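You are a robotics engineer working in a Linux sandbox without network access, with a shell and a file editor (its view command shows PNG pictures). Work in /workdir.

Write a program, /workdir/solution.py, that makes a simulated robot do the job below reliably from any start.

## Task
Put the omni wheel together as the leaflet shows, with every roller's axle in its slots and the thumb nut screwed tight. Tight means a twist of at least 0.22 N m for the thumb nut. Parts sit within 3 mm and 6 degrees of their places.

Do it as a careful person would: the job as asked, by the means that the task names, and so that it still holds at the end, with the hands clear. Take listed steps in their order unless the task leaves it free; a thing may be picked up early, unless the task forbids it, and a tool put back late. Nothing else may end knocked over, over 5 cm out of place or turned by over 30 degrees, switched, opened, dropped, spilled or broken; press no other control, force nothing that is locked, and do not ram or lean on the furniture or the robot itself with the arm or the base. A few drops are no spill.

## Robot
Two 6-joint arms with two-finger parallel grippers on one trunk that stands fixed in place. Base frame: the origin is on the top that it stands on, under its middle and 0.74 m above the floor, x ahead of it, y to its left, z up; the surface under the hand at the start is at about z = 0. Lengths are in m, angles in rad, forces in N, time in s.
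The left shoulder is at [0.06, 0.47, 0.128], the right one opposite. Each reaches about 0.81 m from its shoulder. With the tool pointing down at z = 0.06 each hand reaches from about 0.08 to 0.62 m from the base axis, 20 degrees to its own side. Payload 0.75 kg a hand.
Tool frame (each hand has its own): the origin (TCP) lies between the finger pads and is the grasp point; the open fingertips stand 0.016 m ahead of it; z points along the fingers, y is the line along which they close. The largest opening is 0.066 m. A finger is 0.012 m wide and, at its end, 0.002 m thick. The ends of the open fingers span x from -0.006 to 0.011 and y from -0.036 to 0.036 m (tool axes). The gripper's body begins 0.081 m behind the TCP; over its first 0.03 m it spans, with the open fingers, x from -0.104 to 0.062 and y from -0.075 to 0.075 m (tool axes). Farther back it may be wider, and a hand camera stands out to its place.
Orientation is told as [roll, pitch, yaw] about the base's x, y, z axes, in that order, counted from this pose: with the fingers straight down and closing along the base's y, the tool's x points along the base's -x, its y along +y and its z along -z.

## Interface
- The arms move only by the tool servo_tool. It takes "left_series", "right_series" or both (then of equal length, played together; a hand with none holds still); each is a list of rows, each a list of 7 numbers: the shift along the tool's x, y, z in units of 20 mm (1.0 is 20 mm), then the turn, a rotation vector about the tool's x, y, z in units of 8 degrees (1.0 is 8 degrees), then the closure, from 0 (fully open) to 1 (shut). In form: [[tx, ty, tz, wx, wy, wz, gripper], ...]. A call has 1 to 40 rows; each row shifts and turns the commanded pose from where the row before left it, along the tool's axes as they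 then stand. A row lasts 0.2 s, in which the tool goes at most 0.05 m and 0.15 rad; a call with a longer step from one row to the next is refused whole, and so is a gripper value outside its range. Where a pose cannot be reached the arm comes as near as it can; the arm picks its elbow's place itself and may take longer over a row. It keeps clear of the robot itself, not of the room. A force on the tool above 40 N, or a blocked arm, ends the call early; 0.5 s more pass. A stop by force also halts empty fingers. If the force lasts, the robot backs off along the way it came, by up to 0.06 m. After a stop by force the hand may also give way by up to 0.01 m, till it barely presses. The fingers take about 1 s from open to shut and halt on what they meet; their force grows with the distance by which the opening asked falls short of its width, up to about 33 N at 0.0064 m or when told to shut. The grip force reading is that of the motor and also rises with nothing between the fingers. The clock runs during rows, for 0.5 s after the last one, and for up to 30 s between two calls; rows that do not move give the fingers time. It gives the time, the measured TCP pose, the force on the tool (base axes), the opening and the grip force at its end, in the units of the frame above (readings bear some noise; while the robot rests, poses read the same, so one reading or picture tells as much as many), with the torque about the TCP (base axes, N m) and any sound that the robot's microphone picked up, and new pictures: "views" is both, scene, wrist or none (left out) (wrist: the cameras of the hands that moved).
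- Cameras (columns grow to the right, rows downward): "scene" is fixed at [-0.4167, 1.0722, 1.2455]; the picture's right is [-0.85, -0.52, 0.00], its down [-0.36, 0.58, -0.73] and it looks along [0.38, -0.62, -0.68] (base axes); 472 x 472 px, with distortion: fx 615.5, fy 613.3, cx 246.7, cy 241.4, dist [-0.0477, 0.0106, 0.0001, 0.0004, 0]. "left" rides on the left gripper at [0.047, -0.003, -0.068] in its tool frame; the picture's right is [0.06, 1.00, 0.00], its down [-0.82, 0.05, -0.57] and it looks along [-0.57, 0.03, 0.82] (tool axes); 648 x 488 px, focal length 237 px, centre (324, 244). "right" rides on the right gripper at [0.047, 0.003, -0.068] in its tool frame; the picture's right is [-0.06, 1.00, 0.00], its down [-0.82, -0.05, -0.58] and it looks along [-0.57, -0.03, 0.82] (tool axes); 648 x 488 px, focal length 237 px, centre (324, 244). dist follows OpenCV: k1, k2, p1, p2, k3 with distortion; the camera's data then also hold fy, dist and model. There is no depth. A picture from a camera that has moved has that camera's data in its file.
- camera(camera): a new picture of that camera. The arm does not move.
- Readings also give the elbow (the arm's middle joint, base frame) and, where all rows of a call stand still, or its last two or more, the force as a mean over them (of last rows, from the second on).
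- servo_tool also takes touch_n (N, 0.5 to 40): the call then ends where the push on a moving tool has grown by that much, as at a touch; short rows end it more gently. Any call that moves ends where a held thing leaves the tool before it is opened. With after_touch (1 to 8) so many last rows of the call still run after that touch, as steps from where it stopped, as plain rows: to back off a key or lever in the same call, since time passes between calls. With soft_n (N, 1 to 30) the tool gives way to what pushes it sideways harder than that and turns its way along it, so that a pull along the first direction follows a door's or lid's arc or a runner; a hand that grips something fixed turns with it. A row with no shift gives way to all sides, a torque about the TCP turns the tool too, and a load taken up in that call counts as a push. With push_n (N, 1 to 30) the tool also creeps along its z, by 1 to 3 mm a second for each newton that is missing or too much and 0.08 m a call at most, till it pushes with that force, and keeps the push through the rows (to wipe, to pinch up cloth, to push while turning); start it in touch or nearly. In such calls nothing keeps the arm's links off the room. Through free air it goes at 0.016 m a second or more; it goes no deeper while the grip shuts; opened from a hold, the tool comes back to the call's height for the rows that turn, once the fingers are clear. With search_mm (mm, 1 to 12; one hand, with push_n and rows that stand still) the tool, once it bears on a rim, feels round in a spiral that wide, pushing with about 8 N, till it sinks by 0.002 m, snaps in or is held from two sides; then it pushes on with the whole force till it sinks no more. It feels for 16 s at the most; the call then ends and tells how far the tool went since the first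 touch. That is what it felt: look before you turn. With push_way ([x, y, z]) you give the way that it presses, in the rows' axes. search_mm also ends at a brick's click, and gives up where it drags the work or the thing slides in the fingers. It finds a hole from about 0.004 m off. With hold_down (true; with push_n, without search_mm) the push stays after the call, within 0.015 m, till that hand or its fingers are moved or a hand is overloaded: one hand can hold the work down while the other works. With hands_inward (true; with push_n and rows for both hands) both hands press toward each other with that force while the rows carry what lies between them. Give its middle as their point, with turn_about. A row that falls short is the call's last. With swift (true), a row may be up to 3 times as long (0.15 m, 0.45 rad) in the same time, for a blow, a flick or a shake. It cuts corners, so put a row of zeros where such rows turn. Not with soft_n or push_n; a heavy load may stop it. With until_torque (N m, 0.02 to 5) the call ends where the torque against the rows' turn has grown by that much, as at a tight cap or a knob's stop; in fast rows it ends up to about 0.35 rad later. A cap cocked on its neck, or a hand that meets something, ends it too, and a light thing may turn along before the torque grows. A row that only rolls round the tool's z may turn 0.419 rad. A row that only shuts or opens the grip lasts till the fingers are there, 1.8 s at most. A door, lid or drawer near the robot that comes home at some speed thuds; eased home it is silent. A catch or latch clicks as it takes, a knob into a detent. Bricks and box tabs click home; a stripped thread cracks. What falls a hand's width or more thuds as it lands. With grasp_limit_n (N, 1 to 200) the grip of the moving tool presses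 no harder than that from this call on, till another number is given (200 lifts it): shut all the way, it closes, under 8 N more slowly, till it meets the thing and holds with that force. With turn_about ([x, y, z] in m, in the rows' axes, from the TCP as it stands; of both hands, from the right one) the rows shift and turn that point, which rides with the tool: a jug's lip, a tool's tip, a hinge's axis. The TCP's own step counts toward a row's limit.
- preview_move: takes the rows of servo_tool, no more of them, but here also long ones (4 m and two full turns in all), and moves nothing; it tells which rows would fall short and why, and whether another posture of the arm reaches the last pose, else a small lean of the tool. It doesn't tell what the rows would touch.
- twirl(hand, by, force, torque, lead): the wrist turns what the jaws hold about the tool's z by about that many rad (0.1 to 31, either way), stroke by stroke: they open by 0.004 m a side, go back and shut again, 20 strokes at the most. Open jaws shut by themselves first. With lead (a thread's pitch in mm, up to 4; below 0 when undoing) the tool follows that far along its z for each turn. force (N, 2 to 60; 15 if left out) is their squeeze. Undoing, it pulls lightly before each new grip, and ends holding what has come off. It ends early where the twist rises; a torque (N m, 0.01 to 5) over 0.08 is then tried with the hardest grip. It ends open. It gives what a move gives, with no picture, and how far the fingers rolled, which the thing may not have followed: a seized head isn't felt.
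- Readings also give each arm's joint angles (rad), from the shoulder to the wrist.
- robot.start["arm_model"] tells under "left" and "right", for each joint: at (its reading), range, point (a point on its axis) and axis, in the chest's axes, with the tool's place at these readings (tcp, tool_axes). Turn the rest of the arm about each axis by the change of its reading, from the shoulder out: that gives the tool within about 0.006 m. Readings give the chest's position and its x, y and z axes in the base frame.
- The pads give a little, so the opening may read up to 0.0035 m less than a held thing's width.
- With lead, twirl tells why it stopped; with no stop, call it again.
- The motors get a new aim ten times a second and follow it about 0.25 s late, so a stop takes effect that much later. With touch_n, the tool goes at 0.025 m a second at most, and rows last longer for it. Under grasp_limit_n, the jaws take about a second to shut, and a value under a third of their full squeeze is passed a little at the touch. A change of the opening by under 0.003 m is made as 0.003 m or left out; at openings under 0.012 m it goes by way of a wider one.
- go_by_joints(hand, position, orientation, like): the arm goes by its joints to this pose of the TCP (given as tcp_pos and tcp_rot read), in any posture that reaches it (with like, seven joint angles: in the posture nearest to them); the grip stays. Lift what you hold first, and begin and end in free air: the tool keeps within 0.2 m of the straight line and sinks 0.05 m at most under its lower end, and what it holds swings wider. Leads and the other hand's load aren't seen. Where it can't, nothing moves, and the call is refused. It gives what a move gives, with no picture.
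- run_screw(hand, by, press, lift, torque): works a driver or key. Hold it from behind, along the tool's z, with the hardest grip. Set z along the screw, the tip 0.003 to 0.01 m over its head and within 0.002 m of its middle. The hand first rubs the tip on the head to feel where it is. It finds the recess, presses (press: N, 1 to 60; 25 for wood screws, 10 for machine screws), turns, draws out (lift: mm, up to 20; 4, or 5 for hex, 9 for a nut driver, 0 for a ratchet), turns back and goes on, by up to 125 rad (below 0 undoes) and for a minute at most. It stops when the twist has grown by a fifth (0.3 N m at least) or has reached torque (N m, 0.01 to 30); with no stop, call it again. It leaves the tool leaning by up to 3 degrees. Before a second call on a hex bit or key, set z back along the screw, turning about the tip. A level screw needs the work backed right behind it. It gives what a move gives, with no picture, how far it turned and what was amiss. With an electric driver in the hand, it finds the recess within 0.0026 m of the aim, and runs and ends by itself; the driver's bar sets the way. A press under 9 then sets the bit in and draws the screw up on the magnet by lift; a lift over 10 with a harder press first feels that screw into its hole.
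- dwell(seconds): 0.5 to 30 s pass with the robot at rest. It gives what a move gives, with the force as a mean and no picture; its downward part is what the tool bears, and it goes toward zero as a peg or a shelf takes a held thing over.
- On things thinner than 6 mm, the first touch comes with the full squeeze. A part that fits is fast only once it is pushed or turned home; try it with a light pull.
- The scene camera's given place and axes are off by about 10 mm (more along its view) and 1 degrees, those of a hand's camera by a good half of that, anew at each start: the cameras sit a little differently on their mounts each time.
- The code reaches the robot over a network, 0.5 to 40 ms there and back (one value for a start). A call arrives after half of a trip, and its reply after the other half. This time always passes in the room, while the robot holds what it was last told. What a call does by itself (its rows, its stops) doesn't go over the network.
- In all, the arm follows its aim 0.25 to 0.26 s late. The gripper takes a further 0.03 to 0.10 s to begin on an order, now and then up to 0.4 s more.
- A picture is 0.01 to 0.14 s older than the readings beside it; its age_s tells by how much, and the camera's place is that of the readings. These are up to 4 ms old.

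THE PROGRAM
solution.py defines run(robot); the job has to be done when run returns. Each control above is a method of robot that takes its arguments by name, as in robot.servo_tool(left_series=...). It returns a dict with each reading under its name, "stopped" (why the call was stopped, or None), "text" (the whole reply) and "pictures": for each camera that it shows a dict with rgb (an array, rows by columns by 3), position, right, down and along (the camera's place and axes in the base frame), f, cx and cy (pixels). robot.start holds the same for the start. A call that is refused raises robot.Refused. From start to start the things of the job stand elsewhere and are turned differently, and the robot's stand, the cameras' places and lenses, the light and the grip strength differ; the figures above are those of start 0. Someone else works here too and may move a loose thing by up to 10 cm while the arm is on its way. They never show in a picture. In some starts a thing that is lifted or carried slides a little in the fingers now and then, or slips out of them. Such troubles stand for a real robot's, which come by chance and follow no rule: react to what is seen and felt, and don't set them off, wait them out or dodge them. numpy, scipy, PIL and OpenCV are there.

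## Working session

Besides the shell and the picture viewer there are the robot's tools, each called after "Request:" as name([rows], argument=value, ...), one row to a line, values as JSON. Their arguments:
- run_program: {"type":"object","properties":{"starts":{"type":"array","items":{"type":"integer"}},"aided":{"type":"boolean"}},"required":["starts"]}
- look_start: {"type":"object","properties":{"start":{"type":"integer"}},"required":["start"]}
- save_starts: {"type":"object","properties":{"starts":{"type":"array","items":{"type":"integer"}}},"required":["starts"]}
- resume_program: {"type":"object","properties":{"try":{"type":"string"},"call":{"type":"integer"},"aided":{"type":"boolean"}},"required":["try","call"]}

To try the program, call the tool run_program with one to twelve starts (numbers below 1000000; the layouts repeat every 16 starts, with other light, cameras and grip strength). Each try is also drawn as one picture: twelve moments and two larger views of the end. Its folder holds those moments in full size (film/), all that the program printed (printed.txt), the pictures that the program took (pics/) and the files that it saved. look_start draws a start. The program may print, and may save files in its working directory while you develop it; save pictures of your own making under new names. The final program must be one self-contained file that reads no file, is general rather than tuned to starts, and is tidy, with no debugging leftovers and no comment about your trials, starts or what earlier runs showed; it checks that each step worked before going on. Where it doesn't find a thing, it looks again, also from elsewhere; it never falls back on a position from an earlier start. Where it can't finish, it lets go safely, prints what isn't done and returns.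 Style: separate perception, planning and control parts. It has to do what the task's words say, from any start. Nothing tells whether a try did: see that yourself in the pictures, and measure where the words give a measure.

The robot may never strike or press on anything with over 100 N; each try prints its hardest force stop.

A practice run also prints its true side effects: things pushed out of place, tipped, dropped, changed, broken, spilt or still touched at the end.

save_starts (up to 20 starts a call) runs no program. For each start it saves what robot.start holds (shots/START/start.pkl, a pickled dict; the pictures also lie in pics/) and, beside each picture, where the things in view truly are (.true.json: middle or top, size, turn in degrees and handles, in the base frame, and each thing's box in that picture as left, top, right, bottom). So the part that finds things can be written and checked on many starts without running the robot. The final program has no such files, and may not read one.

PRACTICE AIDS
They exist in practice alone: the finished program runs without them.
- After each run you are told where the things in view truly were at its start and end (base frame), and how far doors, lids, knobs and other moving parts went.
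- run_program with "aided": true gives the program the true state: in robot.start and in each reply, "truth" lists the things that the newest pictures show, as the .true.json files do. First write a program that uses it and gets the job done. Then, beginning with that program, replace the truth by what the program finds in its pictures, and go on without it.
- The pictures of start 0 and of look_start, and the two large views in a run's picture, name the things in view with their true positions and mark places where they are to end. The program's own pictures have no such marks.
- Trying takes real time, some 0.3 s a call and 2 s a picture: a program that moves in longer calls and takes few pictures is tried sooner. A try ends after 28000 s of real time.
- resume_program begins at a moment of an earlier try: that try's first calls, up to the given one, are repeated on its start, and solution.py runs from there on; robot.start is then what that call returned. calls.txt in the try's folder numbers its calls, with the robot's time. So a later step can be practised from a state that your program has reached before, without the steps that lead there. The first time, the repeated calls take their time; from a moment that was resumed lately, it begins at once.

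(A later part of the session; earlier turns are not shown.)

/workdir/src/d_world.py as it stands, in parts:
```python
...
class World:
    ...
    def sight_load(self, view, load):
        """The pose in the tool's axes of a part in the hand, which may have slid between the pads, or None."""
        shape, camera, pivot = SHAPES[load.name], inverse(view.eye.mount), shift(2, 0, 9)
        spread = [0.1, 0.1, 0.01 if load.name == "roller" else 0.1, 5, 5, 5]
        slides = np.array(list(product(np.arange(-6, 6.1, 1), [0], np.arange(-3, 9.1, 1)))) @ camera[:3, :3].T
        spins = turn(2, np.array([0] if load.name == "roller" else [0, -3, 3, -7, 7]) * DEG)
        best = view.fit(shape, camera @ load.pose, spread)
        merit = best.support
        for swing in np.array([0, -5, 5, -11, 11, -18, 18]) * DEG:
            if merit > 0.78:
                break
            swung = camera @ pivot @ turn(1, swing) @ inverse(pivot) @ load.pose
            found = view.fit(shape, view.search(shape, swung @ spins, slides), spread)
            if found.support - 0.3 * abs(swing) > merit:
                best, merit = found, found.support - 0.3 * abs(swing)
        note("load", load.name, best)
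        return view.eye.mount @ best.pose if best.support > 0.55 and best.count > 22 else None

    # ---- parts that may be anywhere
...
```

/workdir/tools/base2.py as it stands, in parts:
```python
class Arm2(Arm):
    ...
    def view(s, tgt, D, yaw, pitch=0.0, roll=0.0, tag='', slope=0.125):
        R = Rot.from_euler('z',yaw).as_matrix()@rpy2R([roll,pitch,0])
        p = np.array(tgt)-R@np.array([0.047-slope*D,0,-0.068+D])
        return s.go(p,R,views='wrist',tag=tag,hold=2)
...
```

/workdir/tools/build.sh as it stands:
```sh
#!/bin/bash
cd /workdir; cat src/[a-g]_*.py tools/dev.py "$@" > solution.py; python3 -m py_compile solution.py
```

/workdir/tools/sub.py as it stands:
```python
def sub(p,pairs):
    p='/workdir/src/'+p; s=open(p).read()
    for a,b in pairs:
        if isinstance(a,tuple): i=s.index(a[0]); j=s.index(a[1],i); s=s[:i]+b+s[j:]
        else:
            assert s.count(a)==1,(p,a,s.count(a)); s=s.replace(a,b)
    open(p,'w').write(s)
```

```bash
cd /workdir; sed -n 330,620p src/g_task.py; cat tools/dev.py tools/p_main.py tools/sub.py
```

```text
            note("wiggle", spin, offset())
        if offset()[5] > 2.5:
            self.slide(hand, shift(z=clear - offset()[5]) @ hand.tool, speed=20.0)
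            world.touched(world.top)
            if hand.load.setbacks:
                world.doubted |= world.filled[world.top]
            raise Setback(f"the {name} plate does not go down")
        world.add_plate(name)
        self.release(hand, back=50.0)
        note("mounted", twist_between(world.pose(name), self.sight_wheel(hand, hand.look())))

    # ---- the nut

    def start_nut(self, hand, target):
        """Sets the nut on the stud and gives it its first stroke."""
        world = self.world
        manner = inverse(world.wheel) @ target
        manner = manner @ turn(2, hand.eye.joints(target @ inverse(hand.load.pose))[5] + STROKE / 2)

        def tool(up):
            return shift(z=up) @ wheel @ manner @ inverse(hand.load.pose)

        wheel, over = world.wheel, STUD_TOP - POST_TOP + 2
        self.travel(hand, tool(over + 6))
        view = hand.look()
        self.check_load(hand, view)
        wheel = world.hub_under(self.sight_wheel(hand, view))
        note("nut in hand", hand.load.pose[:3, 3], slant(hand.held) / DEG)
        askew = hand.eye.coaxial(np.eye(4)) @ hand.load.pose
        if slant(TOOL_DOWN @ askew) > 6 * DEG or np.linalg.norm(askew[:2, 3]) > 2.5:
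            hand.load.setbacks = MOST_PER_GRIP
            raise Setback("the nut sits askew in the fingers")
        self.slide(hand, tool(over), speed=10.0)
        hand.settle(tool(over), wheel, (0.5, 0.5, 1))
        note("over", (inverse(wheel @ manner) @ hand.held)[:3, 3])
        self.slide(hand, tool(THREAD_START + 1), speed=8.0)
        note("down", (inverse(wheel @ manner) @ hand.held)[:3, 3])
        world.touched(world.top)
        hand.arm.roll(STROKE, 0.2, push_n=LIGHT_PUSH)
        note("stroke", (inverse(wheel @ manner) @ hand.held)[:3, 3], *brief(hand.arm.reply, hand.side))
        hand.arm.anchor()
        if hand.held[2, 3] > target[2, 3] + THREAD_START + 3 or apart(hand.held, wheel) > 6:
            raise Setback("the nut does not take the thread")
        self.leave_nut(hand)
        hand.load = None
        world.stack.append("nut")

    def leave_nut(self, hand):
        hand.arm.anchor()
        hand.arm.grip(OPENINGS["nut"])
        self.world.touched(self.world.top)

    def sight_started_nut(self, hand):
        """The pose of the nut on the stud, and its gap from the black plate."""
        world, view = self.world, hand.look()
        wheel = world.hub_under(self.sight_wheel(hand, view))
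        seen = world.sight_started_nut(view, wheel)
        if seen is None:
            world.stack.remove("nut")
            raise Setback("the nut is not on the stud")
        note("gap", seen[2, 3], heading(seen[:, 0]) / DEG, heading(wheel[:, 0]) / DEG, tr(hand.arm.reply))
        return wheel @ ON_HUB["nut"] @ shift(z=seen[2, 3]) @ turn(2, heading(seen[:, 0])), seen[2, 3]

    def grasp_nut(self, hand, nut, roll):
        """Grips the nut on the stud by its flats, with about the given wrist roll."""
        tools = like_poses("nut", nut, True)[0] @ GRIPS["nut"][0][0]
        tool = hand.eye.coaxial(tools[np.abs(hand.eye.joints(tools)[:, 5] - roll).argmin()])
        if hand.tool[2, 3] > tool[2, 3] + 12:
            self.travel(hand, shift(z=10) @ tool)
        hand.arm.roll(hand.eye.joints(tool)[5] - hand.arm.joints[5])
        self.slide(hand, tool, speed=20.0)
        hand.settle(tool, tool, (0.6, 0.9, 0.9), tries=5)
        note("at nut", twist_between(tool, hand.tool))
        hand.arm.ease()
        hand.arm.grip(0.0)
        if not hand.holds("nut"):
            raise Setback("the fingers have missed the nut")

    def run_nut_down(self, hand):
        """Turns the nut in long strokes until it is about to meet the black plate. Returns its pose."""
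        for _ in range(14):
            nut, gap = self.sight_started_nut(hand)
            if gap < LAST_GAP + 0.25:
                return nut
            angle = min(STROKE, (gap - LAST_GAP) / PITCH * 2 * np.pi)
            self.grasp_nut(hand, nut, -angle / 2)
            hand.arm.roll(angle, 0.3 if gap > 2.5 else 0.15, push_n=LIGHT_PUSH, until_torque=0.12)
            note("stroke", *brief(hand.arm.reply, hand.side))
            self.leave_nut(hand)
        raise Setback("the nut does not run down")

    def steady_wheel(self, hand, tool):
        """Presses the shut fingers on the black plate."""
        world = self.world
        manner = inverse(world.wheel) @ tool
        hand.arm.closure = 1.0
        self.route_to(hand, brace_approach(tool))
        seen = world.sight_star(hand.look(), world.top, stray=12.0)
        if seen is not None and abs(heading((inverse(tool @ inverse(manner)) @ world.hub_under(seen))[:, 0])) < 8 * DEG:
            tool = world.hub_under(seen) @ manner
        self.slide(hand, shift(z=8) @ tool, shift(z=2) @ tool, speed=20.0)
        note("brace at", (hand.tool @ shift(z=16) - tool @ shift(z=16))[:3, 3])
        hand.arm.press(STEADYING_FORCE, -hand.tool[2, :3])
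        note("braced", (hand.tool @ shift(z=16) - tool @ shift(z=16))[:3, 3], *brief(hand.arm.reply, hand.side))

    def twist_nut(self, hand, friction):
        """One short stroke in steps. Returns the greatest twist, as the mean of two readings in a row."""
        turned, twist, most, width = 0.0, 0.0, 0.0, hand.arm.opening
        while turned < SHORT_STROKE - 2 * DEG and most < AIMED_TWIST:
            step = min((12 if turned and twist < 0.16 else 5) * DEG, SHORT_STROKE - turned)
            before, twist = twist, hand.arm.roll(step, 3 * DEG) - friction
            turned, most = turned + step, max(most, (before + twist) / 2)
            note("twist", turned / DEG, twist, hand.arm.opening, [t[2] for t in tr(hand.arm.reply)], brief(hand.arm.reply, hand.side)[-1])
            if twist < most - 0.12 or abs(hand.arm.opening - width) > 0.7:      # the pads ride up the corners
                break
        return most

    def tighten(self):
        """Runs the nut down, then tightens it while the other hand keeps the wheel from turning."""
        world = self.world
        hand = next((hand for hand in self.hands.values() if apart(hand.tool, world.wheel) < 20), None)
        if hand is None:
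            hand = self.hands[self.planner.turner()]
            hand.arm.closure = 1 - OPENINGS["nut"] / FULL_OPENING
            tools = like_poses("nut", world.wheel @ ON_HUB["nut"], True)[0] @ GRIPS["nut"][0][0]
            self.travel(hand, shift(z=30) @ tools[np.abs(hand.eye.joints(tools)[:, 5]).argmin()])
        nut, helper = self.run_nut_down(hand), self.other(hand)
        plan = self.planner.brace(helper.side, hand.side)
        if plan is None:
            raise Setback("no hand can steady the wheel")
        brace, roll = plan
        friction = np.mean([hand.arm.roll(step * DEG, 3 * DEG) for step in (-12, 6, 6, 6, -6)])
        note("friction", friction)
        self.grasp_nut(hand, nut, roll)
        try:
            self.steady_wheel(helper, brace)
            twist = 0.0
            for _ in range(9):
                self.leave_nut(hand)
                self.grasp_nut(hand, self.sight_started_nut(hand)[0], roll)
                before, twist = twist, self.twist_nut(hand, friction)
                if twist >= AIMED_TWIST or min(before, twist) >= ENOUGH_TWIST:
                    break
        finally:
            self.leave_nut(hand)
            helper.arm.anchor()
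            self.slide(helper, shift(z=10) @ helper.tool, brace_approach(helper.tool))
            self.park(helper)
        if twist < ENOUGH_TWIST or self.sight_started_nut(hand)[1] > 2.0:
            raise Setback("the nut does not get tight")
        world.tight = True

    # ---- the order of work

    def next_transfer(self, name):
        """The next transfer, and whether it takes its part onto the wheel."""
        planner, world = self.planner, self.world
        if name == "roller":
            busy = [hand.side for hand in self.hands.values() if not hand.parked]
            shares = [(pocket, way) for star, pocket, way in planner.roller_shares() if star == world.top]
            pocket, way = min(shares, key=lambda share: share[1].cost + (share[1].side not in busy))
            source, target = site_of(way.source), world.pose(world.top) @ seat(world.top, pocket)
        else:
            way, source, target = planner.fitting(name), world.pose(name), world.wheel @ ON_HUB[name]
        relay = planner.relay(name, source, target, way.cost - RELAY) if way.cost > 2 else None
        if relay is None and way.cost < HOPELESS:
            return way, True
        way = relay or planner.better_stand(1.0)
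        if way is None:
            raise Setback(f"no arm can bring the {name} to the wheel")
        return way, False

    def deliver(self, hand, planned):
        world, planner, name = self.world, self.planner, hand.load.name
        if name == "roller":
            places = {k: world.pose(world.top) @ seat(world.top, k) for k in set(range(5)) - world.filled[world.top]}
        else:
            places = {None: world.wheel @ ON_HUB[name]}
        ends = {key: planner.destination(hand.side, hand.arm.joints, hand.load, place, True) for key, place in places.items()}
        key = min(ends, key=lambda key: ends[key][1] + 3 * (apart(places[key], planned) > 20))
        target, cost = ends[key]
        self.attempt = hand.side, target @ inverse(hand.load.pose)
        if cost >= HOPELESS:
            self.set_aside(hand)
        elif name == "roller":
            self.seat_roller(hand, key, target)
        elif name == "nut":
            self.start_nut(hand, target)
        else:
            self.mount_plate(hand, target)

    def set_aside(self, hand):
        planner = self.planner
        ends = [planner.destination(hand.side, hand.arm.joints, hand.load, spot) for spot in planner.free_spots(hand.load.name)]
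        self.put_down(hand, min(ends, key=lambda end: end[1])[0])

    def advance(self):
        """Does the next step of the job."""
        world, name = self.world, self.world.due()
        for hand in self.hands.values():
            if hand.load:
                wanted = hand.load.name == name and hand.load.setbacks < MOST_PER_GRIP
                if wanted and world.knows(world.top) and not world.doubted:
                    return self.deliver(hand, hand.held)
                return self.set_aside(hand)
        if not world.knows(world.top):
            raise Setback("the wheel is not to be seen")
        if world.doubted:
            return self.inspect(min(world.doubted))
        if name is None:
            return self.tighten()
        if not world.knows(name):
            raise Setback(f"the next part ({name}) is not to be seen")
        way, onto_wheel = self.next_transfer(name)
        note("next", way.name, way.side, way.cost, onto_wheel)
        hand = self.pick(way)
        return self.deliver(hand, way.target) if onto_wheel else self.put_down(hand, way.target)

    def stand_hub_well(self):
        """Moves the bare hub if the arms work much better at another place."""
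        world = self.world
        if world.knows("hub") and not world.filled["hub"] and not any(hand.load for hand in self.hands.values()):
            if way := self.planner.better_stand(5.0):
                note("stand", way.side, way.cost, way.source[:2, 3], way.target[:2, 3])
                self.put_down(self.pick(way), way.target)

    def back_off(self):
        """Frees the hands from whatever they were doing."""
        for hand in self.hands.values():
            if hand.load and not hand.holds(hand.load.name):
                hand.load = None
            if hand.load:
                hand.load.setbacks += 1
            elif hand.arm.closure > 0.9:
                hand.arm.grip(min(hand.arm.opening + 10, FULL_OPENING))
            if hand.tool[2, 3] < SAFE_LEVEL:
                path = self.planner.line(hand.side, [hand.tool, hand.tool @ shift(z=-30)])
                hand.follow(self.planner.rise(hand.side, hand.arm.joints, SAFE_LEVEL) if path is None else path, 50.0)

    def work(self):
        """Works until the wheel is done or too much has gone wrong; after each setback it looks round anew."""
        surveyed = False
        while not self.world.tight and self.setbacks <= MOST_SETBACKS:
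            self.attempt = None
            try:
                if not surveyed:
                    self.back_off()
                    self.survey()
                    surveyed = True
                    self.stand_hub_well()
                self.advance()
            except Setback as setback:
                note("SETBACK", setback)
                print(f"Setback: {setback}")
                self.setbacks, surveyed = self.setbacks + 1, False
                self.world.shunned += [self.attempt] if self.attempt else []

    def withdraw(self):
        """Puts down what the hands hold and takes them out of the way."""
        steps = [self.back_off] + [partial(self.set_aside, hand) for hand in self.hands.values() if hand.load]
        for step in steps + [partial(self.park, hand) for hand in self.hands.values()]:
            try:
                step()
            except Setback as setback:
                print(f"While withdrawing: {setback}")


def run(robot):
    job = Assembly(robot)
    try:
        job.work()
    finally:
        job.withdraw()
    left = job.world.left_to_do()
    print(f"Not done: {', '.join(left)}." if left else "The wheel is assembled and its nut is tight.")


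import pickle, time, traceback
np.set_printoptions(precision=1, suppress=True, linewidth=200)
class Recorder:
    def __init__(s, robot):
        s._r = robot; s.start = robot.start; s.Refused = robot.Refused; s.log = [('start', {}, s._slim(robot.start), 0)]; s.t0=time.time(); s.now=0
    def _slim(s, r):
        r = dict(r); r['pictures'] = {k: {a: b for a, b in v.items() if a != 'rgb'} for k, v in r.get('pictures', {}).items()}; return r
    def __getattr__(s, name):
        f = getattr(s._r, name)
        def call(**kw):
            r = f(**kw); s.now=r.get('time_s',s.now); s.log.append((name, {k: (v if 'series' not in k else len(v)) for k, v in kw.items()}, s._slim(r), time.time()-s.t0)); return r
        return call
    def save(s): pickle.dump(s.log, open('log.pkl', 'wb'))
REC=None; NOTES=open('notes.txt','w')
def fmt(x):
    if isinstance(x,Fit): return '%.2f/%d'%(x.support,x.count)
    if isinstance(x,np.ndarray) and x.shape==(6,): return '%sdeg %s'%(x[:3]/DEG,x[3:])
    if isinstance(x,float): return '%.2f'%x
    return str(x)
def note(*a):
    line='%d %.0fs '%(len(REC.log)-1,REC.now)+' '.join(fmt(x) for x in a); NOTES.write(line+'\n'); NOTES.flush()
    if a[0]=='END': print(line[:200])
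WATCH=False
def watch(job,hand,tag,site,pocket):
    off=(inverse(site)@hand.held)[:3,3]
    if not WATCH: return note(tag,off)
    w=job.world; v=hand.look(); held=w.sight_load(v,hand.load); cam=inverse(v.pose)
    guess=cam@site@inverse(seat(w.top,pocket)); cover=[(SHAPES['roller'],inverse(v.eye.mount)@hand.load.pose)]+w.wheel_parts(w.hub_under(guess),but=w.top)
    f=v.fit(SHAPES[w.top],v.search(SHAPES[w.top],[guess],v.shifts_around(guess,4,4),cover),FLAT,cover); s=v.pose@f.pose@seat(w.top,pocket)
    if held is None: return note(tag,off,'load lost')
    r=site_of(hand.tool@held); r=r if r[:3,0]@s[:3,0]>0 else r@turn(2,np.pi)
    note(tag,off,'seen',twist_between(s,r),'hub moved',twist_between(site,s)[[2,3,4,5]]*[57.3,1,1,1],'slip',twist_between(hand.load.pose,held)[[0,1,3,4,5]]*[57.3,57.3,1,1,1],f)
def dev(robot, body):
    global REC
    REC=Recorder(robot)
    try: body(REC)
    except Exception: print(traceback.format_exc()[-900:])
    finally: note('END','real %.0f'%(time.time()-REC.t0)); REC.save()
def snapshot(job):
    w=job.world
    return dict(world={k:v for k,v in vars(w).items() if k not in('calibration','due')},cal={k:v for k,v in vars(w.calibration).items() if k!='eyes'},
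        hands={s:dict(eye=vars(h.eye),load=h.load and (h.load.name,h.load.pose,h.load.setbacks),parked=h.parked,arm={k:v for k,v in vars(h.arm).items() if k not in('robot','reply')}) for s,h in job.hands.items()})
def snap(job): pickle.dump(snapshot(job),open('state_%d.pkl'%(len(REC.log)-1),'wb'))
def restore(robot,path):
    d=pickle.load(open(path,'rb')); job=Assembly.__new__(Assembly); job.robot=robot; job.hands={}; job.setbacks=0
    for s,h in d['hands'].items():
        H=job.hands[s]=Hand.__new__(Hand); H.side=s; H.eye=Eye.__new__(Eye); vars(H.eye).update(h['eye']); H.load=h['load'] and Load(*h['load']); H.parked=h['parked']
        H.arm=Arm.__new__(Arm); vars(H.arm).update(h['arm']); H.arm.robot=robot; H.arm.read(robot.start)
    job.eyes={s:h.eye for s,h in job.hands.items()}; job.world=World(list(job.eyes.values())); vars(job.world).update(d['world']); vars(job.world.calibration).update(d['cal'])
    return job
def brief(r,side):
    L=r['text'].split('\n'); keep=[l for l in L if not l.startswith(('left_','right_','chest','time_s')) and 'joints allow' not in l]
    return 'F',np.array(r[side+'_ft_force']),'T',r[side+'_ft_torque'],'roll',r[side+'_joint angles'][6],'w',r[side+'_gripper_width'],r['stopped'],' '.join(keep)[:300]
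def tr(r): return [(t['name'][:5],t['centre'],t['yaw'],t['tilt']) for t in r.get('truth',[]) if t['name'] in('thumb nut','wheel hub')]
_advance=Assembly.advance
def advance(s): snap(s); REC.save(); return _advance(s)
Assembly.advance=advance; real_run=run
def run(robot): dev(robot,real_run)
def sub(p,pairs):
    p='/workdir/src/'+p; s=open(p).read()
    for a,b in pairs:
        if isinstance(a,tuple): i=s.index(a[0]); j=s.index(a[1],i); s=s[:i]+b+s[j:]
        else:
            assert s.count(a)==1,(p,a,s.count(a)); s=s.replace(a,b)
    open(p,'w').write(s)
```

```bash
cd /workdir; ls runs | tail -20; grep -h "load roller" runs/025*/notes.txt runs/026*/notes.txt runs/025*/*/notes.txt runs/026*/*/notes.txt 2>/dev/null | awk '{print $5}' | sort | head -30 | tr '\n' ' '; echo; grep -h "load roller" runs/025*/notes.txt runs/026*/notes.txt runs/025*/*/notes.txt runs/026*/*/notes.txt 2>/dev/null | wc -l
```

```text
022_start15
023_start15
024_start15
025_start0
025_start1
025_start10
025_start12
025_start14
025_start2
025_start4
025_start6
026_start11
026_start13
026_start15
026_start3
026_start5
026_start7
026_start8
026_start9
027_start3
0.54/26 0.57/30 0.59/29 0.60/30 0.60/31 0.61/30 0.61/31 0.62/32 0.64/32 0.64/32 0.64/34 0.65/33 0.66/33 0.66/40 0.67/32 0.67/33 0.67/33 0.67/35 0.68/34 0.69/34 0.70/35 0.70/37 0.70/38 0.71/34 0.71/35 0.71/37 0.72/38 0.72/38 0.73/35 0.73/36 
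171
```

```bash
cd /workdir/tools; python3 - <<'E'
from sub import sub
sub('d_world.py',[("""        return view.eye.mount @ best.pose if best.support > 0.55 and best.count > 22 else None
""","""        return view.eye.mount @ best.pose if best.support > (0.42 if shape.orange else 0.55) and best.count > 19 else None
""")])
E
cd /workdir; tools/build.sh tools/p_main.py
```

```text
(no output)
```

Request:
run_program(starts=[3,4,7,8,9,13,14,10], aided=true)

```text
start 3: the program ran to its end; ended at 971 s after 509 calls; force stops 0; side effects: none; picture: runs/028_start3/film.png
truly, at the start (base frame, m): wheel hub middle [0.271, 0.03, 0.042], turned 69.0 degrees; blue hub plate middle [0.337, 0.447, 0.021], turned 51.0 degrees; black hub plate middle [0.141, -0.314, 0.012], turned -110.0 degrees; roller middle [0.149, 0.243, 0.021], turned 0.0 degrees; roller middle [0.207, 0.243, 0.021], turned 0.0 degrees; roller middle [0.265, 0.243, 0.021], turned 0.0 degrees; roller middle [0.324, 0.242, 0.021], turned 180.0 degrees; roller middle [0.382, 0.242, 0.021], turned 180.0 degrees; roller middle [0.123, -0.156, 0.021], turned 10.0 degrees; roller middle [0.18, -0.146, 0.021], turned 10.0 degrees; roller middle [0.237, -0.136, 0.021], turned 10.0 degrees; roller middle [0.295, -0.125, 0.021], turned -170.0 degrees; roller middle [0.352, -0.115, 0.021], turned -170.0 degrees; thumb nut middle [0.294, -0.347, 0.007], turned -62.0 degrees; roller holder middle [0.238, -0.135, 0.011], turned -80.0 degrees; wheel leaflet middle [0.564, -0.045, 0.133], turned -90.0 degrees
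truly, at the end (base frame, m): wheel hub middle [0.269, 0.037, 0.042], turned 52.0 degrees; blue hub plate middle [0.27, 0.038, 0.039], turned -19.0 degrees; black hub plate middle [0.269, 0.037, 0.06], turned 17.0 degrees; roller middle [0.32, 0.053, 0.045], turned 17.0 degrees; roller middle [0.241, 0.08, 0.015], turned -56.0 degrees; roller middle [0.271, 0.089, 0.045], turned -91.0 degrees; roller middle [0.22, 0.023, 0.015], turned 17.0 degrees; roller middle [0.221, 0.055, 0.045], turned -19.0 degrees; roller middle [0.239, -0.004, 0.045], turned 53.0 degrees; roller middle [0.3, -0.005, 0.045], turned 125.0 degrees; thumb nut middle [0.27, 0.038, 0.079], turned -44.0 degrees; roller holder middle [0.264, 0.243, 0.011], turned -91.0 degrees; roller holder middle [0.239, -0.135, 0.011], turned -80.0 degrees
The wheel is assembled and its nut is tight.
509 972s END real 2310

start 4: the program ran to its end; ended at 1659 s after 608 calls; force stops 0; side effects: none; picture: runs/028_start4/film.png
truly, at the start (base frame, m): wheel hub middle [0.387, 0.028, 0.042], turned -165.0 degrees; blue hub plate middle [0.199, 0.014, 0.021], turned 120.0 degrees; black hub plate middle [0.096, -0.278, 0.012], turned -162.0 degrees; roller middle [0.171, 0.18, 0.021], turned -4.0 degrees; roller middle [0.229, 0.176, 0.021], turned -4.0 degrees; roller middle [0.287, 0.172, 0.021], turned -4.0 degrees; roller middle [0.345, 0.169, 0.021], turned 176.0 degrees; roller middle [0.403, 0.165, 0.021], turned 176.0 degrees; roller middle [0.212, -0.16, 0.021], turned 0.0 degrees; roller middle [0.27, -0.16, 0.021], turned 0.0 degrees; roller middle [0.328, -0.16, 0.021], turned 0.0 degrees; roller middle [0.386, -0.16, 0.021], turned 180.0 degrees; roller middle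 [0.444, -0.16, 0.021], turned 180.0 degrees; thumb nut middle [0.387, -0.087, 0.007], turned 177.0 degrees; roller holder middle [0.328, -0.16, 0.011], turned -90.0 degrees; roller holder middle [0.287, 0.172, 0.011], turned -94.0 degrees
truly, at the end (base frame, m): wheel hub middle [0.128, -0.095, 0.056], turned 161.0 degrees; blue hub plate middle [0.2, 0.015, 0.021], turned 120.0 degrees; black hub plate middle [0.096, -0.278, 0.012], turned -162.0 degrees; roller middle [0.171, 0.18, 0.021], turned -4.0 degrees; roller middle [0.229, 0.176, 0.021], turned -4.0 degrees; roller middle [0.287, 0.172, 0.021], turned -4.0 degrees; roller middle [0.345, 0.169, 0.021], turned 176.0 degrees; roller middle [0.403, 0.165, 0.021], turned 176.0 degrees; roller middle [0.212, -0.16, 0.021], turned 0.0 degrees; roller middle [0.27, -0.16, 0.021], turned 0.0 degrees; roller middle [0.328, -0.16, 0.021], turned 0.0 degrees; roller middle [0.386, -0.16, 0.021], turned 180.0 degrees; roller middle [0.444, -0.16, 0.021], turned 180.0 degrees; thumb nut middle [0.387, -0.087, 0.007], turned 177.0 degrees; roller holder middle [0.287, 0.172, 0.011], turned -94.0 degrees; roller holder middle [0.328, -0.16, 0.011], turned -90.0 degrees
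Setback: the left arm was stopped: stopped in row 17 (left hand): the held thing left the tool; the commanded pose is now the measured one
Setback: the wheel is not to be seen
Setback: the wheel is not to be seen
Setback: the wheel is not to be seen
Setback: the wheel is not to be seen
Setback: the wheel is not to be seen
Setback: the wheel is not to be seen
Setback: the wheel is not to be seen
Setback: the wheel is not to be seen
Setback: the wheel is not to be seen
Setback: the wheel is not to be seen
Setback: the wheel is not to be seen
Setback: the wheel is not to be seen
Setback: the wheel is not to be seen
Setback: the wheel is not to be seen
Setback: the wheel is not to be seen
Setback: the wheel is not to be seen
Not done: seat 10 roller(s), mount the blue plate, mount the black plate, put on the nut, tighten the nut.
608 1659s END real 2296

start 7: the program ran to its end; ended at 1081 s after 535 calls; force stops 0; side effects: none; picture: runs/028_start7/film.png
truly, at the start (base frame, m): wheel hub middle [0.195, 0.051, 0.042], turned 33.0 degrees; blue hub plate middle [0.25, 0.407, 0.021], turned 6.0 degrees; black hub plate middle [0.129, -0.304, 0.012], turned 68.0 degrees; roller middle [0.072, 0.232, 0.021], turned -6.0 degrees; roller middle [0.129, 0.227, 0.021], turned -6.0 degrees; roller middle [0.187, 0.221, 0.021], turned -6.0 degrees; roller middle [0.246, 0.215, 0.021], turned 174.0 degrees; roller middle [0.303, 0.209, 0.021], turned 174.0 degrees; roller middle [0.17, -0.119, 0.021], turned 8.0 degrees; roller middle [0.228, -0.111, 0.021], turned 8.0 degrees; roller middle [0.285, -0.104, 0.021], turned 8.0 degrees; roller middle [0.344, -0.096, 0.021], turned -172.0 degrees; roller middle [0.401, -0.088, 0.021], turned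 -172.0 degrees; thumb nut middle [0.487, -0.19, 0.007], turned -25.0 degrees; roller holder middle [0.286, -0.104, 0.011], turned -82.0 degrees; wheel leaflet middle [0.552, 0.074, 0.133], turned -91.0 degrees
truly, at the end (base frame, m): wheel hub middle [0.201, 0.043, 0.042], turned 18.0 degrees; blue hub plate middle [0.202, 0.043, 0.039], turned 17.0 degrees; black hub plate middle [0.202, 0.044, 0.06], turned -91.0 degrees; roller middle [0.233, 0.084, 0.045], turned 53.0 degrees; roller middle [0.173, 0.085, 0.045], turned -55.0 degrees; roller middle [0.153, 0.06, 0.015], turned -18.0 degrees; roller middle [0.171, 0.002, 0.015], turned 54.0 degrees; roller middle [0.251, 0.026, 0.045], turned -19.0 degrees; roller middle [0.232, 0.001, 0.015], turned 125.0 degrees; roller middle [0.152, 0.028, 0.045], turned 16.0 degrees; roller middle [0.201, -0.009, 0.045], turned 89.0 degrees; thumb nut middle [0.202, 0.043, 0.079], turned 37.0 degrees; roller holder middle [0.186, 0.219, 0.011], turned -95.0 degrees; roller holder middle [0.286, -0.104, 0.011], turned -82.0 degrees
Setback: the fingers have missed the roller
Setback: no arm can bring the nut to the wheel
The wheel is assembled and its nut is tight.
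535 1081s END real 2392

start 8: the program ran to its end; ended at 1113 s after 575 calls; force stops 0; side effects: none; picture: runs/028_start8/film.png
truly, at the start (base frame, m): wheel hub middle [0.343, -0.015, 0.042], turned -164.0 degrees; blue hub plate middle [0.245, 0.417, 0.021], turned -131.0 degrees; black hub plate middle [0.285, -0.371, 0.012], turned 134.0 degrees; roller middle [0.234, 0.251, 0.021], turned -29.0 degrees; roller middle [0.285, 0.223, 0.021], turned -29.0 degrees; roller middle [0.336, 0.195, 0.021], turned -29.0 degrees; roller middle [0.387, 0.166, 0.021], turned 151.0 degrees; roller middle [0.438, 0.138, 0.021], turned 151.0 degrees; roller middle [0.204, -0.189, 0.021], turned 10.0 degrees; roller middle [0.261, -0.178, 0.021], turned 10.0 degrees; roller middle [0.318, -0.168, 0.021], turned 10.0 degrees; roller middle [0.376, -0.158, 0.021], turned -170.0 degrees; roller middle [0.433, -0.147, 0.021], turned -170.0 degrees; thumb nut middle [0.102, -0.147, 0.007], turned -65.0 degrees; roller holder middle [0.318, -0.168, 0.011], turned -80.0 degrees; roller holder middle [0.336, 0.195, 0.011], turned -119.0 degrees
truly, at the end (base frame, m): wheel hub middle [0.343, -0.017, 0.042], turned -170.0 degrees; blue hub plate middle [0.342, -0.017, 0.039], turned 46.0 degrees; black hub plate middle [0.342, -0.019, 0.06], turned 82.0 degrees; roller middle [0.318, 0.029, 0.015], turned -62.0 degrees; roller middle [0.393, -0.008, 0.045], turned -171.0 degrees; roller middle [0.349, 0.034, 0.045], turned -98.0 degrees; roller middle [0.295, 0.006, 0.045], turned 154.0 degrees; roller middle [0.29, -0.026, 0.015], turned 10.0 degrees; roller middle [0.366, -0.062, 0.045], turned -62.0 degrees; roller middle [0.306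, -0.054, 0.045], turned 46.0 degrees; roller middle [0.334, -0.068, 0.015], turned 82.0 degrees; roller middle [0.388, -0.04, 0.015], turned 154.0 degrees; thumb nut middle [0.342, -0.017, 0.079], turned 114.0 degrees; roller holder middle [0.334, 0.197, 0.011], turned -119.0 degrees; roller holder middle [0.318, -0.169, 0.011], turned -80.0 degrees
Setback: the wheel is not where it was
The wheel is assembled and its nut is tight.
575 1113s END real 2535

start 9: the program ran to its end; ended at 1077 s after 568 calls; force stops 0; side effects: none; picture: runs/028_start9/film.png
truly, at the start (base frame, m): wheel hub middle [0.181, 0.131, 0.042], turned 67.0 degrees; blue hub plate middle [0.331, 0.461, 0.021], turned 114.0 degrees; black hub plate middle [0.185, -0.24, 0.012], turned 32.0 degrees; roller middle [0.2, 0.27, 0.021], turned 0.0 degrees; roller middle [0.258, 0.27, 0.021], turned 0.0 degrees; roller middle [0.316, 0.271, 0.021], turned 0.0 degrees; roller middle [0.375, 0.271, 0.021], turned -180.0 degrees; roller middle [0.433, 0.272, 0.021], turned -180.0 degrees; roller middle [0.229, -0.037, 0.021], turned -11.0 degrees; roller middle [0.286, -0.048, 0.021], turned -11.0 degrees; roller middle [0.343, -0.058, 0.021], turned -11.0 degrees; roller middle [0.401, -0.069, 0.021], turned 169.0 degrees; roller middle [0.458, -0.08, 0.021], turned 169.0 degrees; thumb nut middle [0.366, 0.077, 0.007], turned 84.0 degrees; roller holder middle [0.344, -0.058, 0.011], turned -101.0 degrees; roller holder middle [0.317, 0.271, 0.011], turned -90.0 degrees
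truly, at the end (base frame, m): wheel hub middle [0.182, 0.135, 0.042], turned 62.0 degrees; blue hub plate middle [0.183, 0.136, 0.039], turned 62.0 degrees; black hub plate middle [0.182, 0.137, 0.06], turned -46.0 degrees; roller middle [0.23, 0.159, 0.045], turned 26.0 degrees; roller middle [0.148, 0.173, 0.015], turned -46.0 degrees; roller middle [0.208, 0.181, 0.015], turned 62.0 degrees; roller middle [0.234, 0.127, 0.015], turned 170.0 degrees; roller middle [0.219, 0.099, 0.045], turned 134.0 degrees; roller middle [0.132, 0.145, 0.045], turned -10.0 degrees; roller middle [0.176, 0.187, 0.045], turned -82.0 degrees; roller middle [0.19, 0.085, 0.015], turned 98.0 degrees; roller middle [0.136, 0.113, 0.015], turned 26.0 degrees; roller middle [0.159, 0.091, 0.045], turned -118.0 degrees; thumb nut middle [0.183, 0.136, 0.079], turned 30.0 degrees; roller holder middle [0.315, 0.272, 0.011], turned -90.0 degrees
Setback: the blue is not where it was
The wheel is assembled and its nut is tight.
568 1078s END real 2560

start 13: the program ran to its end; ended at 1077 s after 582 calls; force stops 0; side effects: none; picture: runs/028_start13/film.png
truly, at the start (base frame, m): wheel hub middle [0.367, -0.017, 0.042], turned -91.0 degrees; blue hub plate middle [0.17, 0.268, 0.021], turned -45.0 degrees; black hub plate middle [0.208, -0.332, 0.012], turned 110.0 degrees; roller middle [0.139, 0.128, 0.021], turned -4.0 degrees; roller middle [0.197, 0.124, 0.021], turned -4.0 degrees; roller middle [0.255, 0.12, 0.021], turned -4.0 degrees; roller middle [0.314, 0.116, 0.021], turned 176.0 degrees; roller middle [0.372, 0.112, 0.021], turned 176.0 degrees; roller middle [0.213, -0.183, 0.021], turned -5.0 degrees; roller middle [0.271, -0.188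, 0.021], turned -5.0 degrees; roller middle [0.329, -0.193, 0.021], turned 175.0 degrees; roller middle [0.387, -0.198, 0.021], turned 175.0 degrees; thumb nut middle [0.391, -0.334, 0.007], turned -5.0 degrees; roller holder middle [0.271, -0.188, 0.011], turned -95.0 degrees; roller holder middle [0.255, 0.12, 0.011], turned -94.0 degrees; wheel leaflet middle [0.608, 0.021, 0.133], turned -88.0 degrees
truly, at the end (base frame, m): wheel hub middle [0.259, 0.003, 0.042], turned -110.0 degrees; blue hub plate middle [0.258, 0.001, 0.039], turned 177.0 degrees; black hub plate middle [0.257, 0.001, 0.06], turned -3.0 degrees; roller middle [0.276, 0.049, 0.045], turned -111.0 degrees; roller middle [0.31, -0.001, 0.045], turned -3.0 degrees; roller middle [0.301, 0.03, 0.015], turned -146.0 degrees; roller middle [0.218, 0.033, 0.045], turned -38.0 degrees; roller middle [0.241, -0.048, 0.015], turned 70.0 degrees; roller middle [0.272, -0.049, 0.045], turned -74.0 degrees; roller middle [0.215, -0.028, 0.045], turned 33.0 degrees; roller middle [0.299, -0.031, 0.015], turned 142.0 degrees; thumb nut middle [0.258, 0.001, 0.079], turned 10.0 degrees; roller holder middle [0.271, -0.189, 0.011], turned -94.0 degrees; roller holder middle [0.254, 0.121, 0.011], turned -94.0 degrees
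Setback: the hub is not where it was
The wheel is assembled and its nut is tight.
582 1077s END real 2536

start 14: the program ran to its end; ended at 985 s after 487 calls; force stops 0; side effects: none; picture: runs/028_start14/film.png
truly, at the start (base frame, m): wheel hub middle [0.363, 0.005, 0.042], turned -58.0 degrees; blue hub plate middle [0.359, 0.327, 0.021], turned 0.0 degrees; black hub plate middle [0.222, -0.319, 0.012], turned 123.0 degrees; roller middle [0.164, 0.14, 0.021], turned 3.0 degrees; roller middle [0.222, 0.144, 0.021], turned 3.0 degrees; roller middle [0.28, 0.147, 0.021], turned 3.0 degrees; roller middle [0.339, 0.151, 0.021], turned -177.0 degrees; roller middle [0.397, 0.154, 0.021], turned -177.0 degrees; roller middle [0.202, -0.137, 0.021], turned -4.0 degrees; roller middle [0.26, -0.141, 0.021], turned -4.0 degrees; roller middle [0.318, -0.145, 0.021], turned -4.0 degrees; roller middle [0.377, -0.149, 0.021], turned 176.0 degrees; roller middle [0.435, -0.152, 0.021], turned 176.0 degrees; thumb nut middle [0.053, -0.088, 0.007], turned -124.0 degrees; roller holder middle [0.28, 0.147, 0.011], turned -87.0 degrees; roller holder middle [0.318, -0.145, 0.011], turned -94.0 degrees
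truly, at the end (base frame, m): wheel hub middle [0.275, 0.024, 0.042], turned -107.0 degrees; blue hub plate middle [0.274, 0.023, 0.039], turned -35.0 degrees; black hub plate middle [0.273, 0.023, 0.06], turned 1.0 degrees; roller middle [0.258, 0.072, 0.015], turned -71.0 degrees; roller middle [0.29, 0.072, 0.045], turned -107.0 degrees; roller middle [0.316, 0.054, 0.015], turned -142.0 degrees; roller middle [0.232, 0.053, 0.045], turned -35.0 degrees; roller middle [0.326, 0.023, 0.045], turned -179.0 degrees; roller middle [0.259, -0.027, 0.015], turned 73.0 degrees; roller middle [0.233, -0.008, 0.045], turned 37.0 degrees; roller middle [0.317, -0.007, 0.015], turned -35.0 degrees; roller middle [0.223, 0.021, 0.015], turned 1.0 degrees; roller middle [0.291, -0.026, 0.045], turned 109.0 degrees; thumb nut middle [0.274, 0.023, 0.079], turned -49.0 degrees; roller holder middle [0.281, 0.148, 0.011], turned -87.0 degrees; roller holder middle [0.319, -0.145, 0.011], turned -94.0 degrees
The wheel is assembled and its nut is tight.
487 985s END real 2188

start 10: the program ran to its end; ended at 945 s after 457 calls; force stops 0; side effects: none; picture: runs/028_start10/film.png
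truly, at the start (base frame, m): wheel hub middle [0.368, -0.102, 0.042], turned 177.0 degrees; blue hub plate middle [0.268, 0.25, 0.021], turned -102.0 degrees; black hub plate middle [0.248, -0.425, 0.012], turned 21.0 degrees; roller middle [0.139, 0.055, 0.021], turned -4.0 degrees; roller middle [0.197, 0.051, 0.021], turned -4.0 degrees; roller middle [0.255, 0.048, 0.021], turned -4.0 degrees; roller middle [0.314, 0.044, 0.021], turned 176.0 degrees; roller middle [0.371, 0.04, 0.021], turned 176.0 degrees; roller middle [0.23, -0.27, 0.021], turned 6.0 degrees; roller middle [0.288, -0.264, 0.021], turned 6.0 degrees; roller middle [0.346, -0.257, 0.021], turned 6.0 degrees; roller middle [0.404, -0.25, 0.021], turned -174.0 degrees; roller middle [0.462, -0.244, 0.021], turned -174.0 degrees; thumb nut middle [0.223, -0.081, 0.007], turned -149.0 degrees; roller holder middle [0.255, 0.048, 0.011], turned -94.0 degrees; roller holder middle [0.346, -0.257, 0.011], turned -84.0 degrees
truly, at the end (base frame, m): wheel hub middle [0.371, -0.105, 0.042], turned 167.0 degrees; blue hub plate middle [0.369, -0.104, 0.039], turned -120.0 degrees; black hub plate middle [0.369, -0.103, 0.06], turned -84.0 degrees; roller middle [0.322, -0.125, 0.045], turned -157.0 degrees; roller middle [0.42, -0.116, 0.045], turned -12.0 degrees; roller middle [0.365, -0.053, 0.015], turned -85.0 degrees; roller middle [0.335, -0.066, 0.045], turned -48.0 degrees; roller middle [0.396, -0.059, 0.045], turned -120.0 degrees; roller middle [0.342, -0.149, 0.015], turned 59.0 degrees; roller middle [0.403, -0.144, 0.015], turned 131.0 degrees; roller middle [0.417, -0.084, 0.015], turned 23.0 degrees; roller middle [0.319, -0.093, 0.015], turned -13.0 degrees; roller middle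 [0.374, -0.156, 0.045], turned 96.0 degrees; thumb nut middle [0.37, -0.105, 0.079], turned -108.0 degrees; roller holder middle [0.342, -0.259, 0.011], turned -83.0 degrees
The wheel is assembled and its nut is tight.
457 945s END real 2099
```

```bash
cd /workdir; head -40 runs/028_start4/notes.txt | grep -v "roller  \|star " | cut -c1-220; grep -v "roller  \|star \|nut  " runs/028_start4/notes.txt | head -20 | cut -c1-220; sed -n 18,40p runs/028_start4/calls.txt | cut -c1-200
```

```text
20 40s nut  0.80/61
20 40s nut  0.23/25
20 40s nut  0.37/40
20 40s nut  0.25/27
20 40s nut  0.21/22
20 40s nut  0.31/34
20 40s survey [] set()
20 40s stand left 1.45 [387.7  28.2] [ 110. -100.]
27 68s pick hub [-0.1  0.4 -0.2]deg [ 0.3 -0.5  0.4]
31 77s SETBACK the left arm was stopped: stopped in row 17 (left hand): the held thing left the tool; the commanded pose is now the measured one
50 122s survey ['hub'] set()
68 172s moved hub
68 172s rejected hub
68 172s survey ['hub'] set()
68 172s SETBACK the wheel is not to be seen
86 222s survey ['hub'] set()
104 273s survey ['hub'] set()
104 273s SETBACK the wheel is not to be seen
122 324s survey ['hub'] set()
140 374s survey ['hub'] set()
140 374s SETBACK the wheel is not to be seen
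158 424s survey ['hub'] set()
176 474s survey ['hub'] set()
176 474s SETBACK the wheel is not to be seen
194 523s survey ['hub'] set()
212 573s survey ['hub'] set()
18 35.4 s servo_tool
19 39.0 s servo_tool
20 39.7 s servo_tool
21 59.8 s servo_tool
22 60.5 s servo_tool
23 63.8 s servo_tool
24 64.7 s servo_tool
25 65.6 s servo_tool
26 66.5 s servo_tool
27 67.5 s servo_tool
28 68.8 s servo_tool
29 71.7 s servo_tool
30 76.4 s servo_tool
31 77.1 s go_by_joints
32 78.2 s servo_tool
33 79.8 s servo_tool
34 88.0 s servo_tool
35 88.7 s servo_tool
36 92.1 s servo_tool
37 92.8 s servo_tool
38 97.1 s servo_tool
39 97.8 s servo_tool
40 101.5 s servo_tool
```

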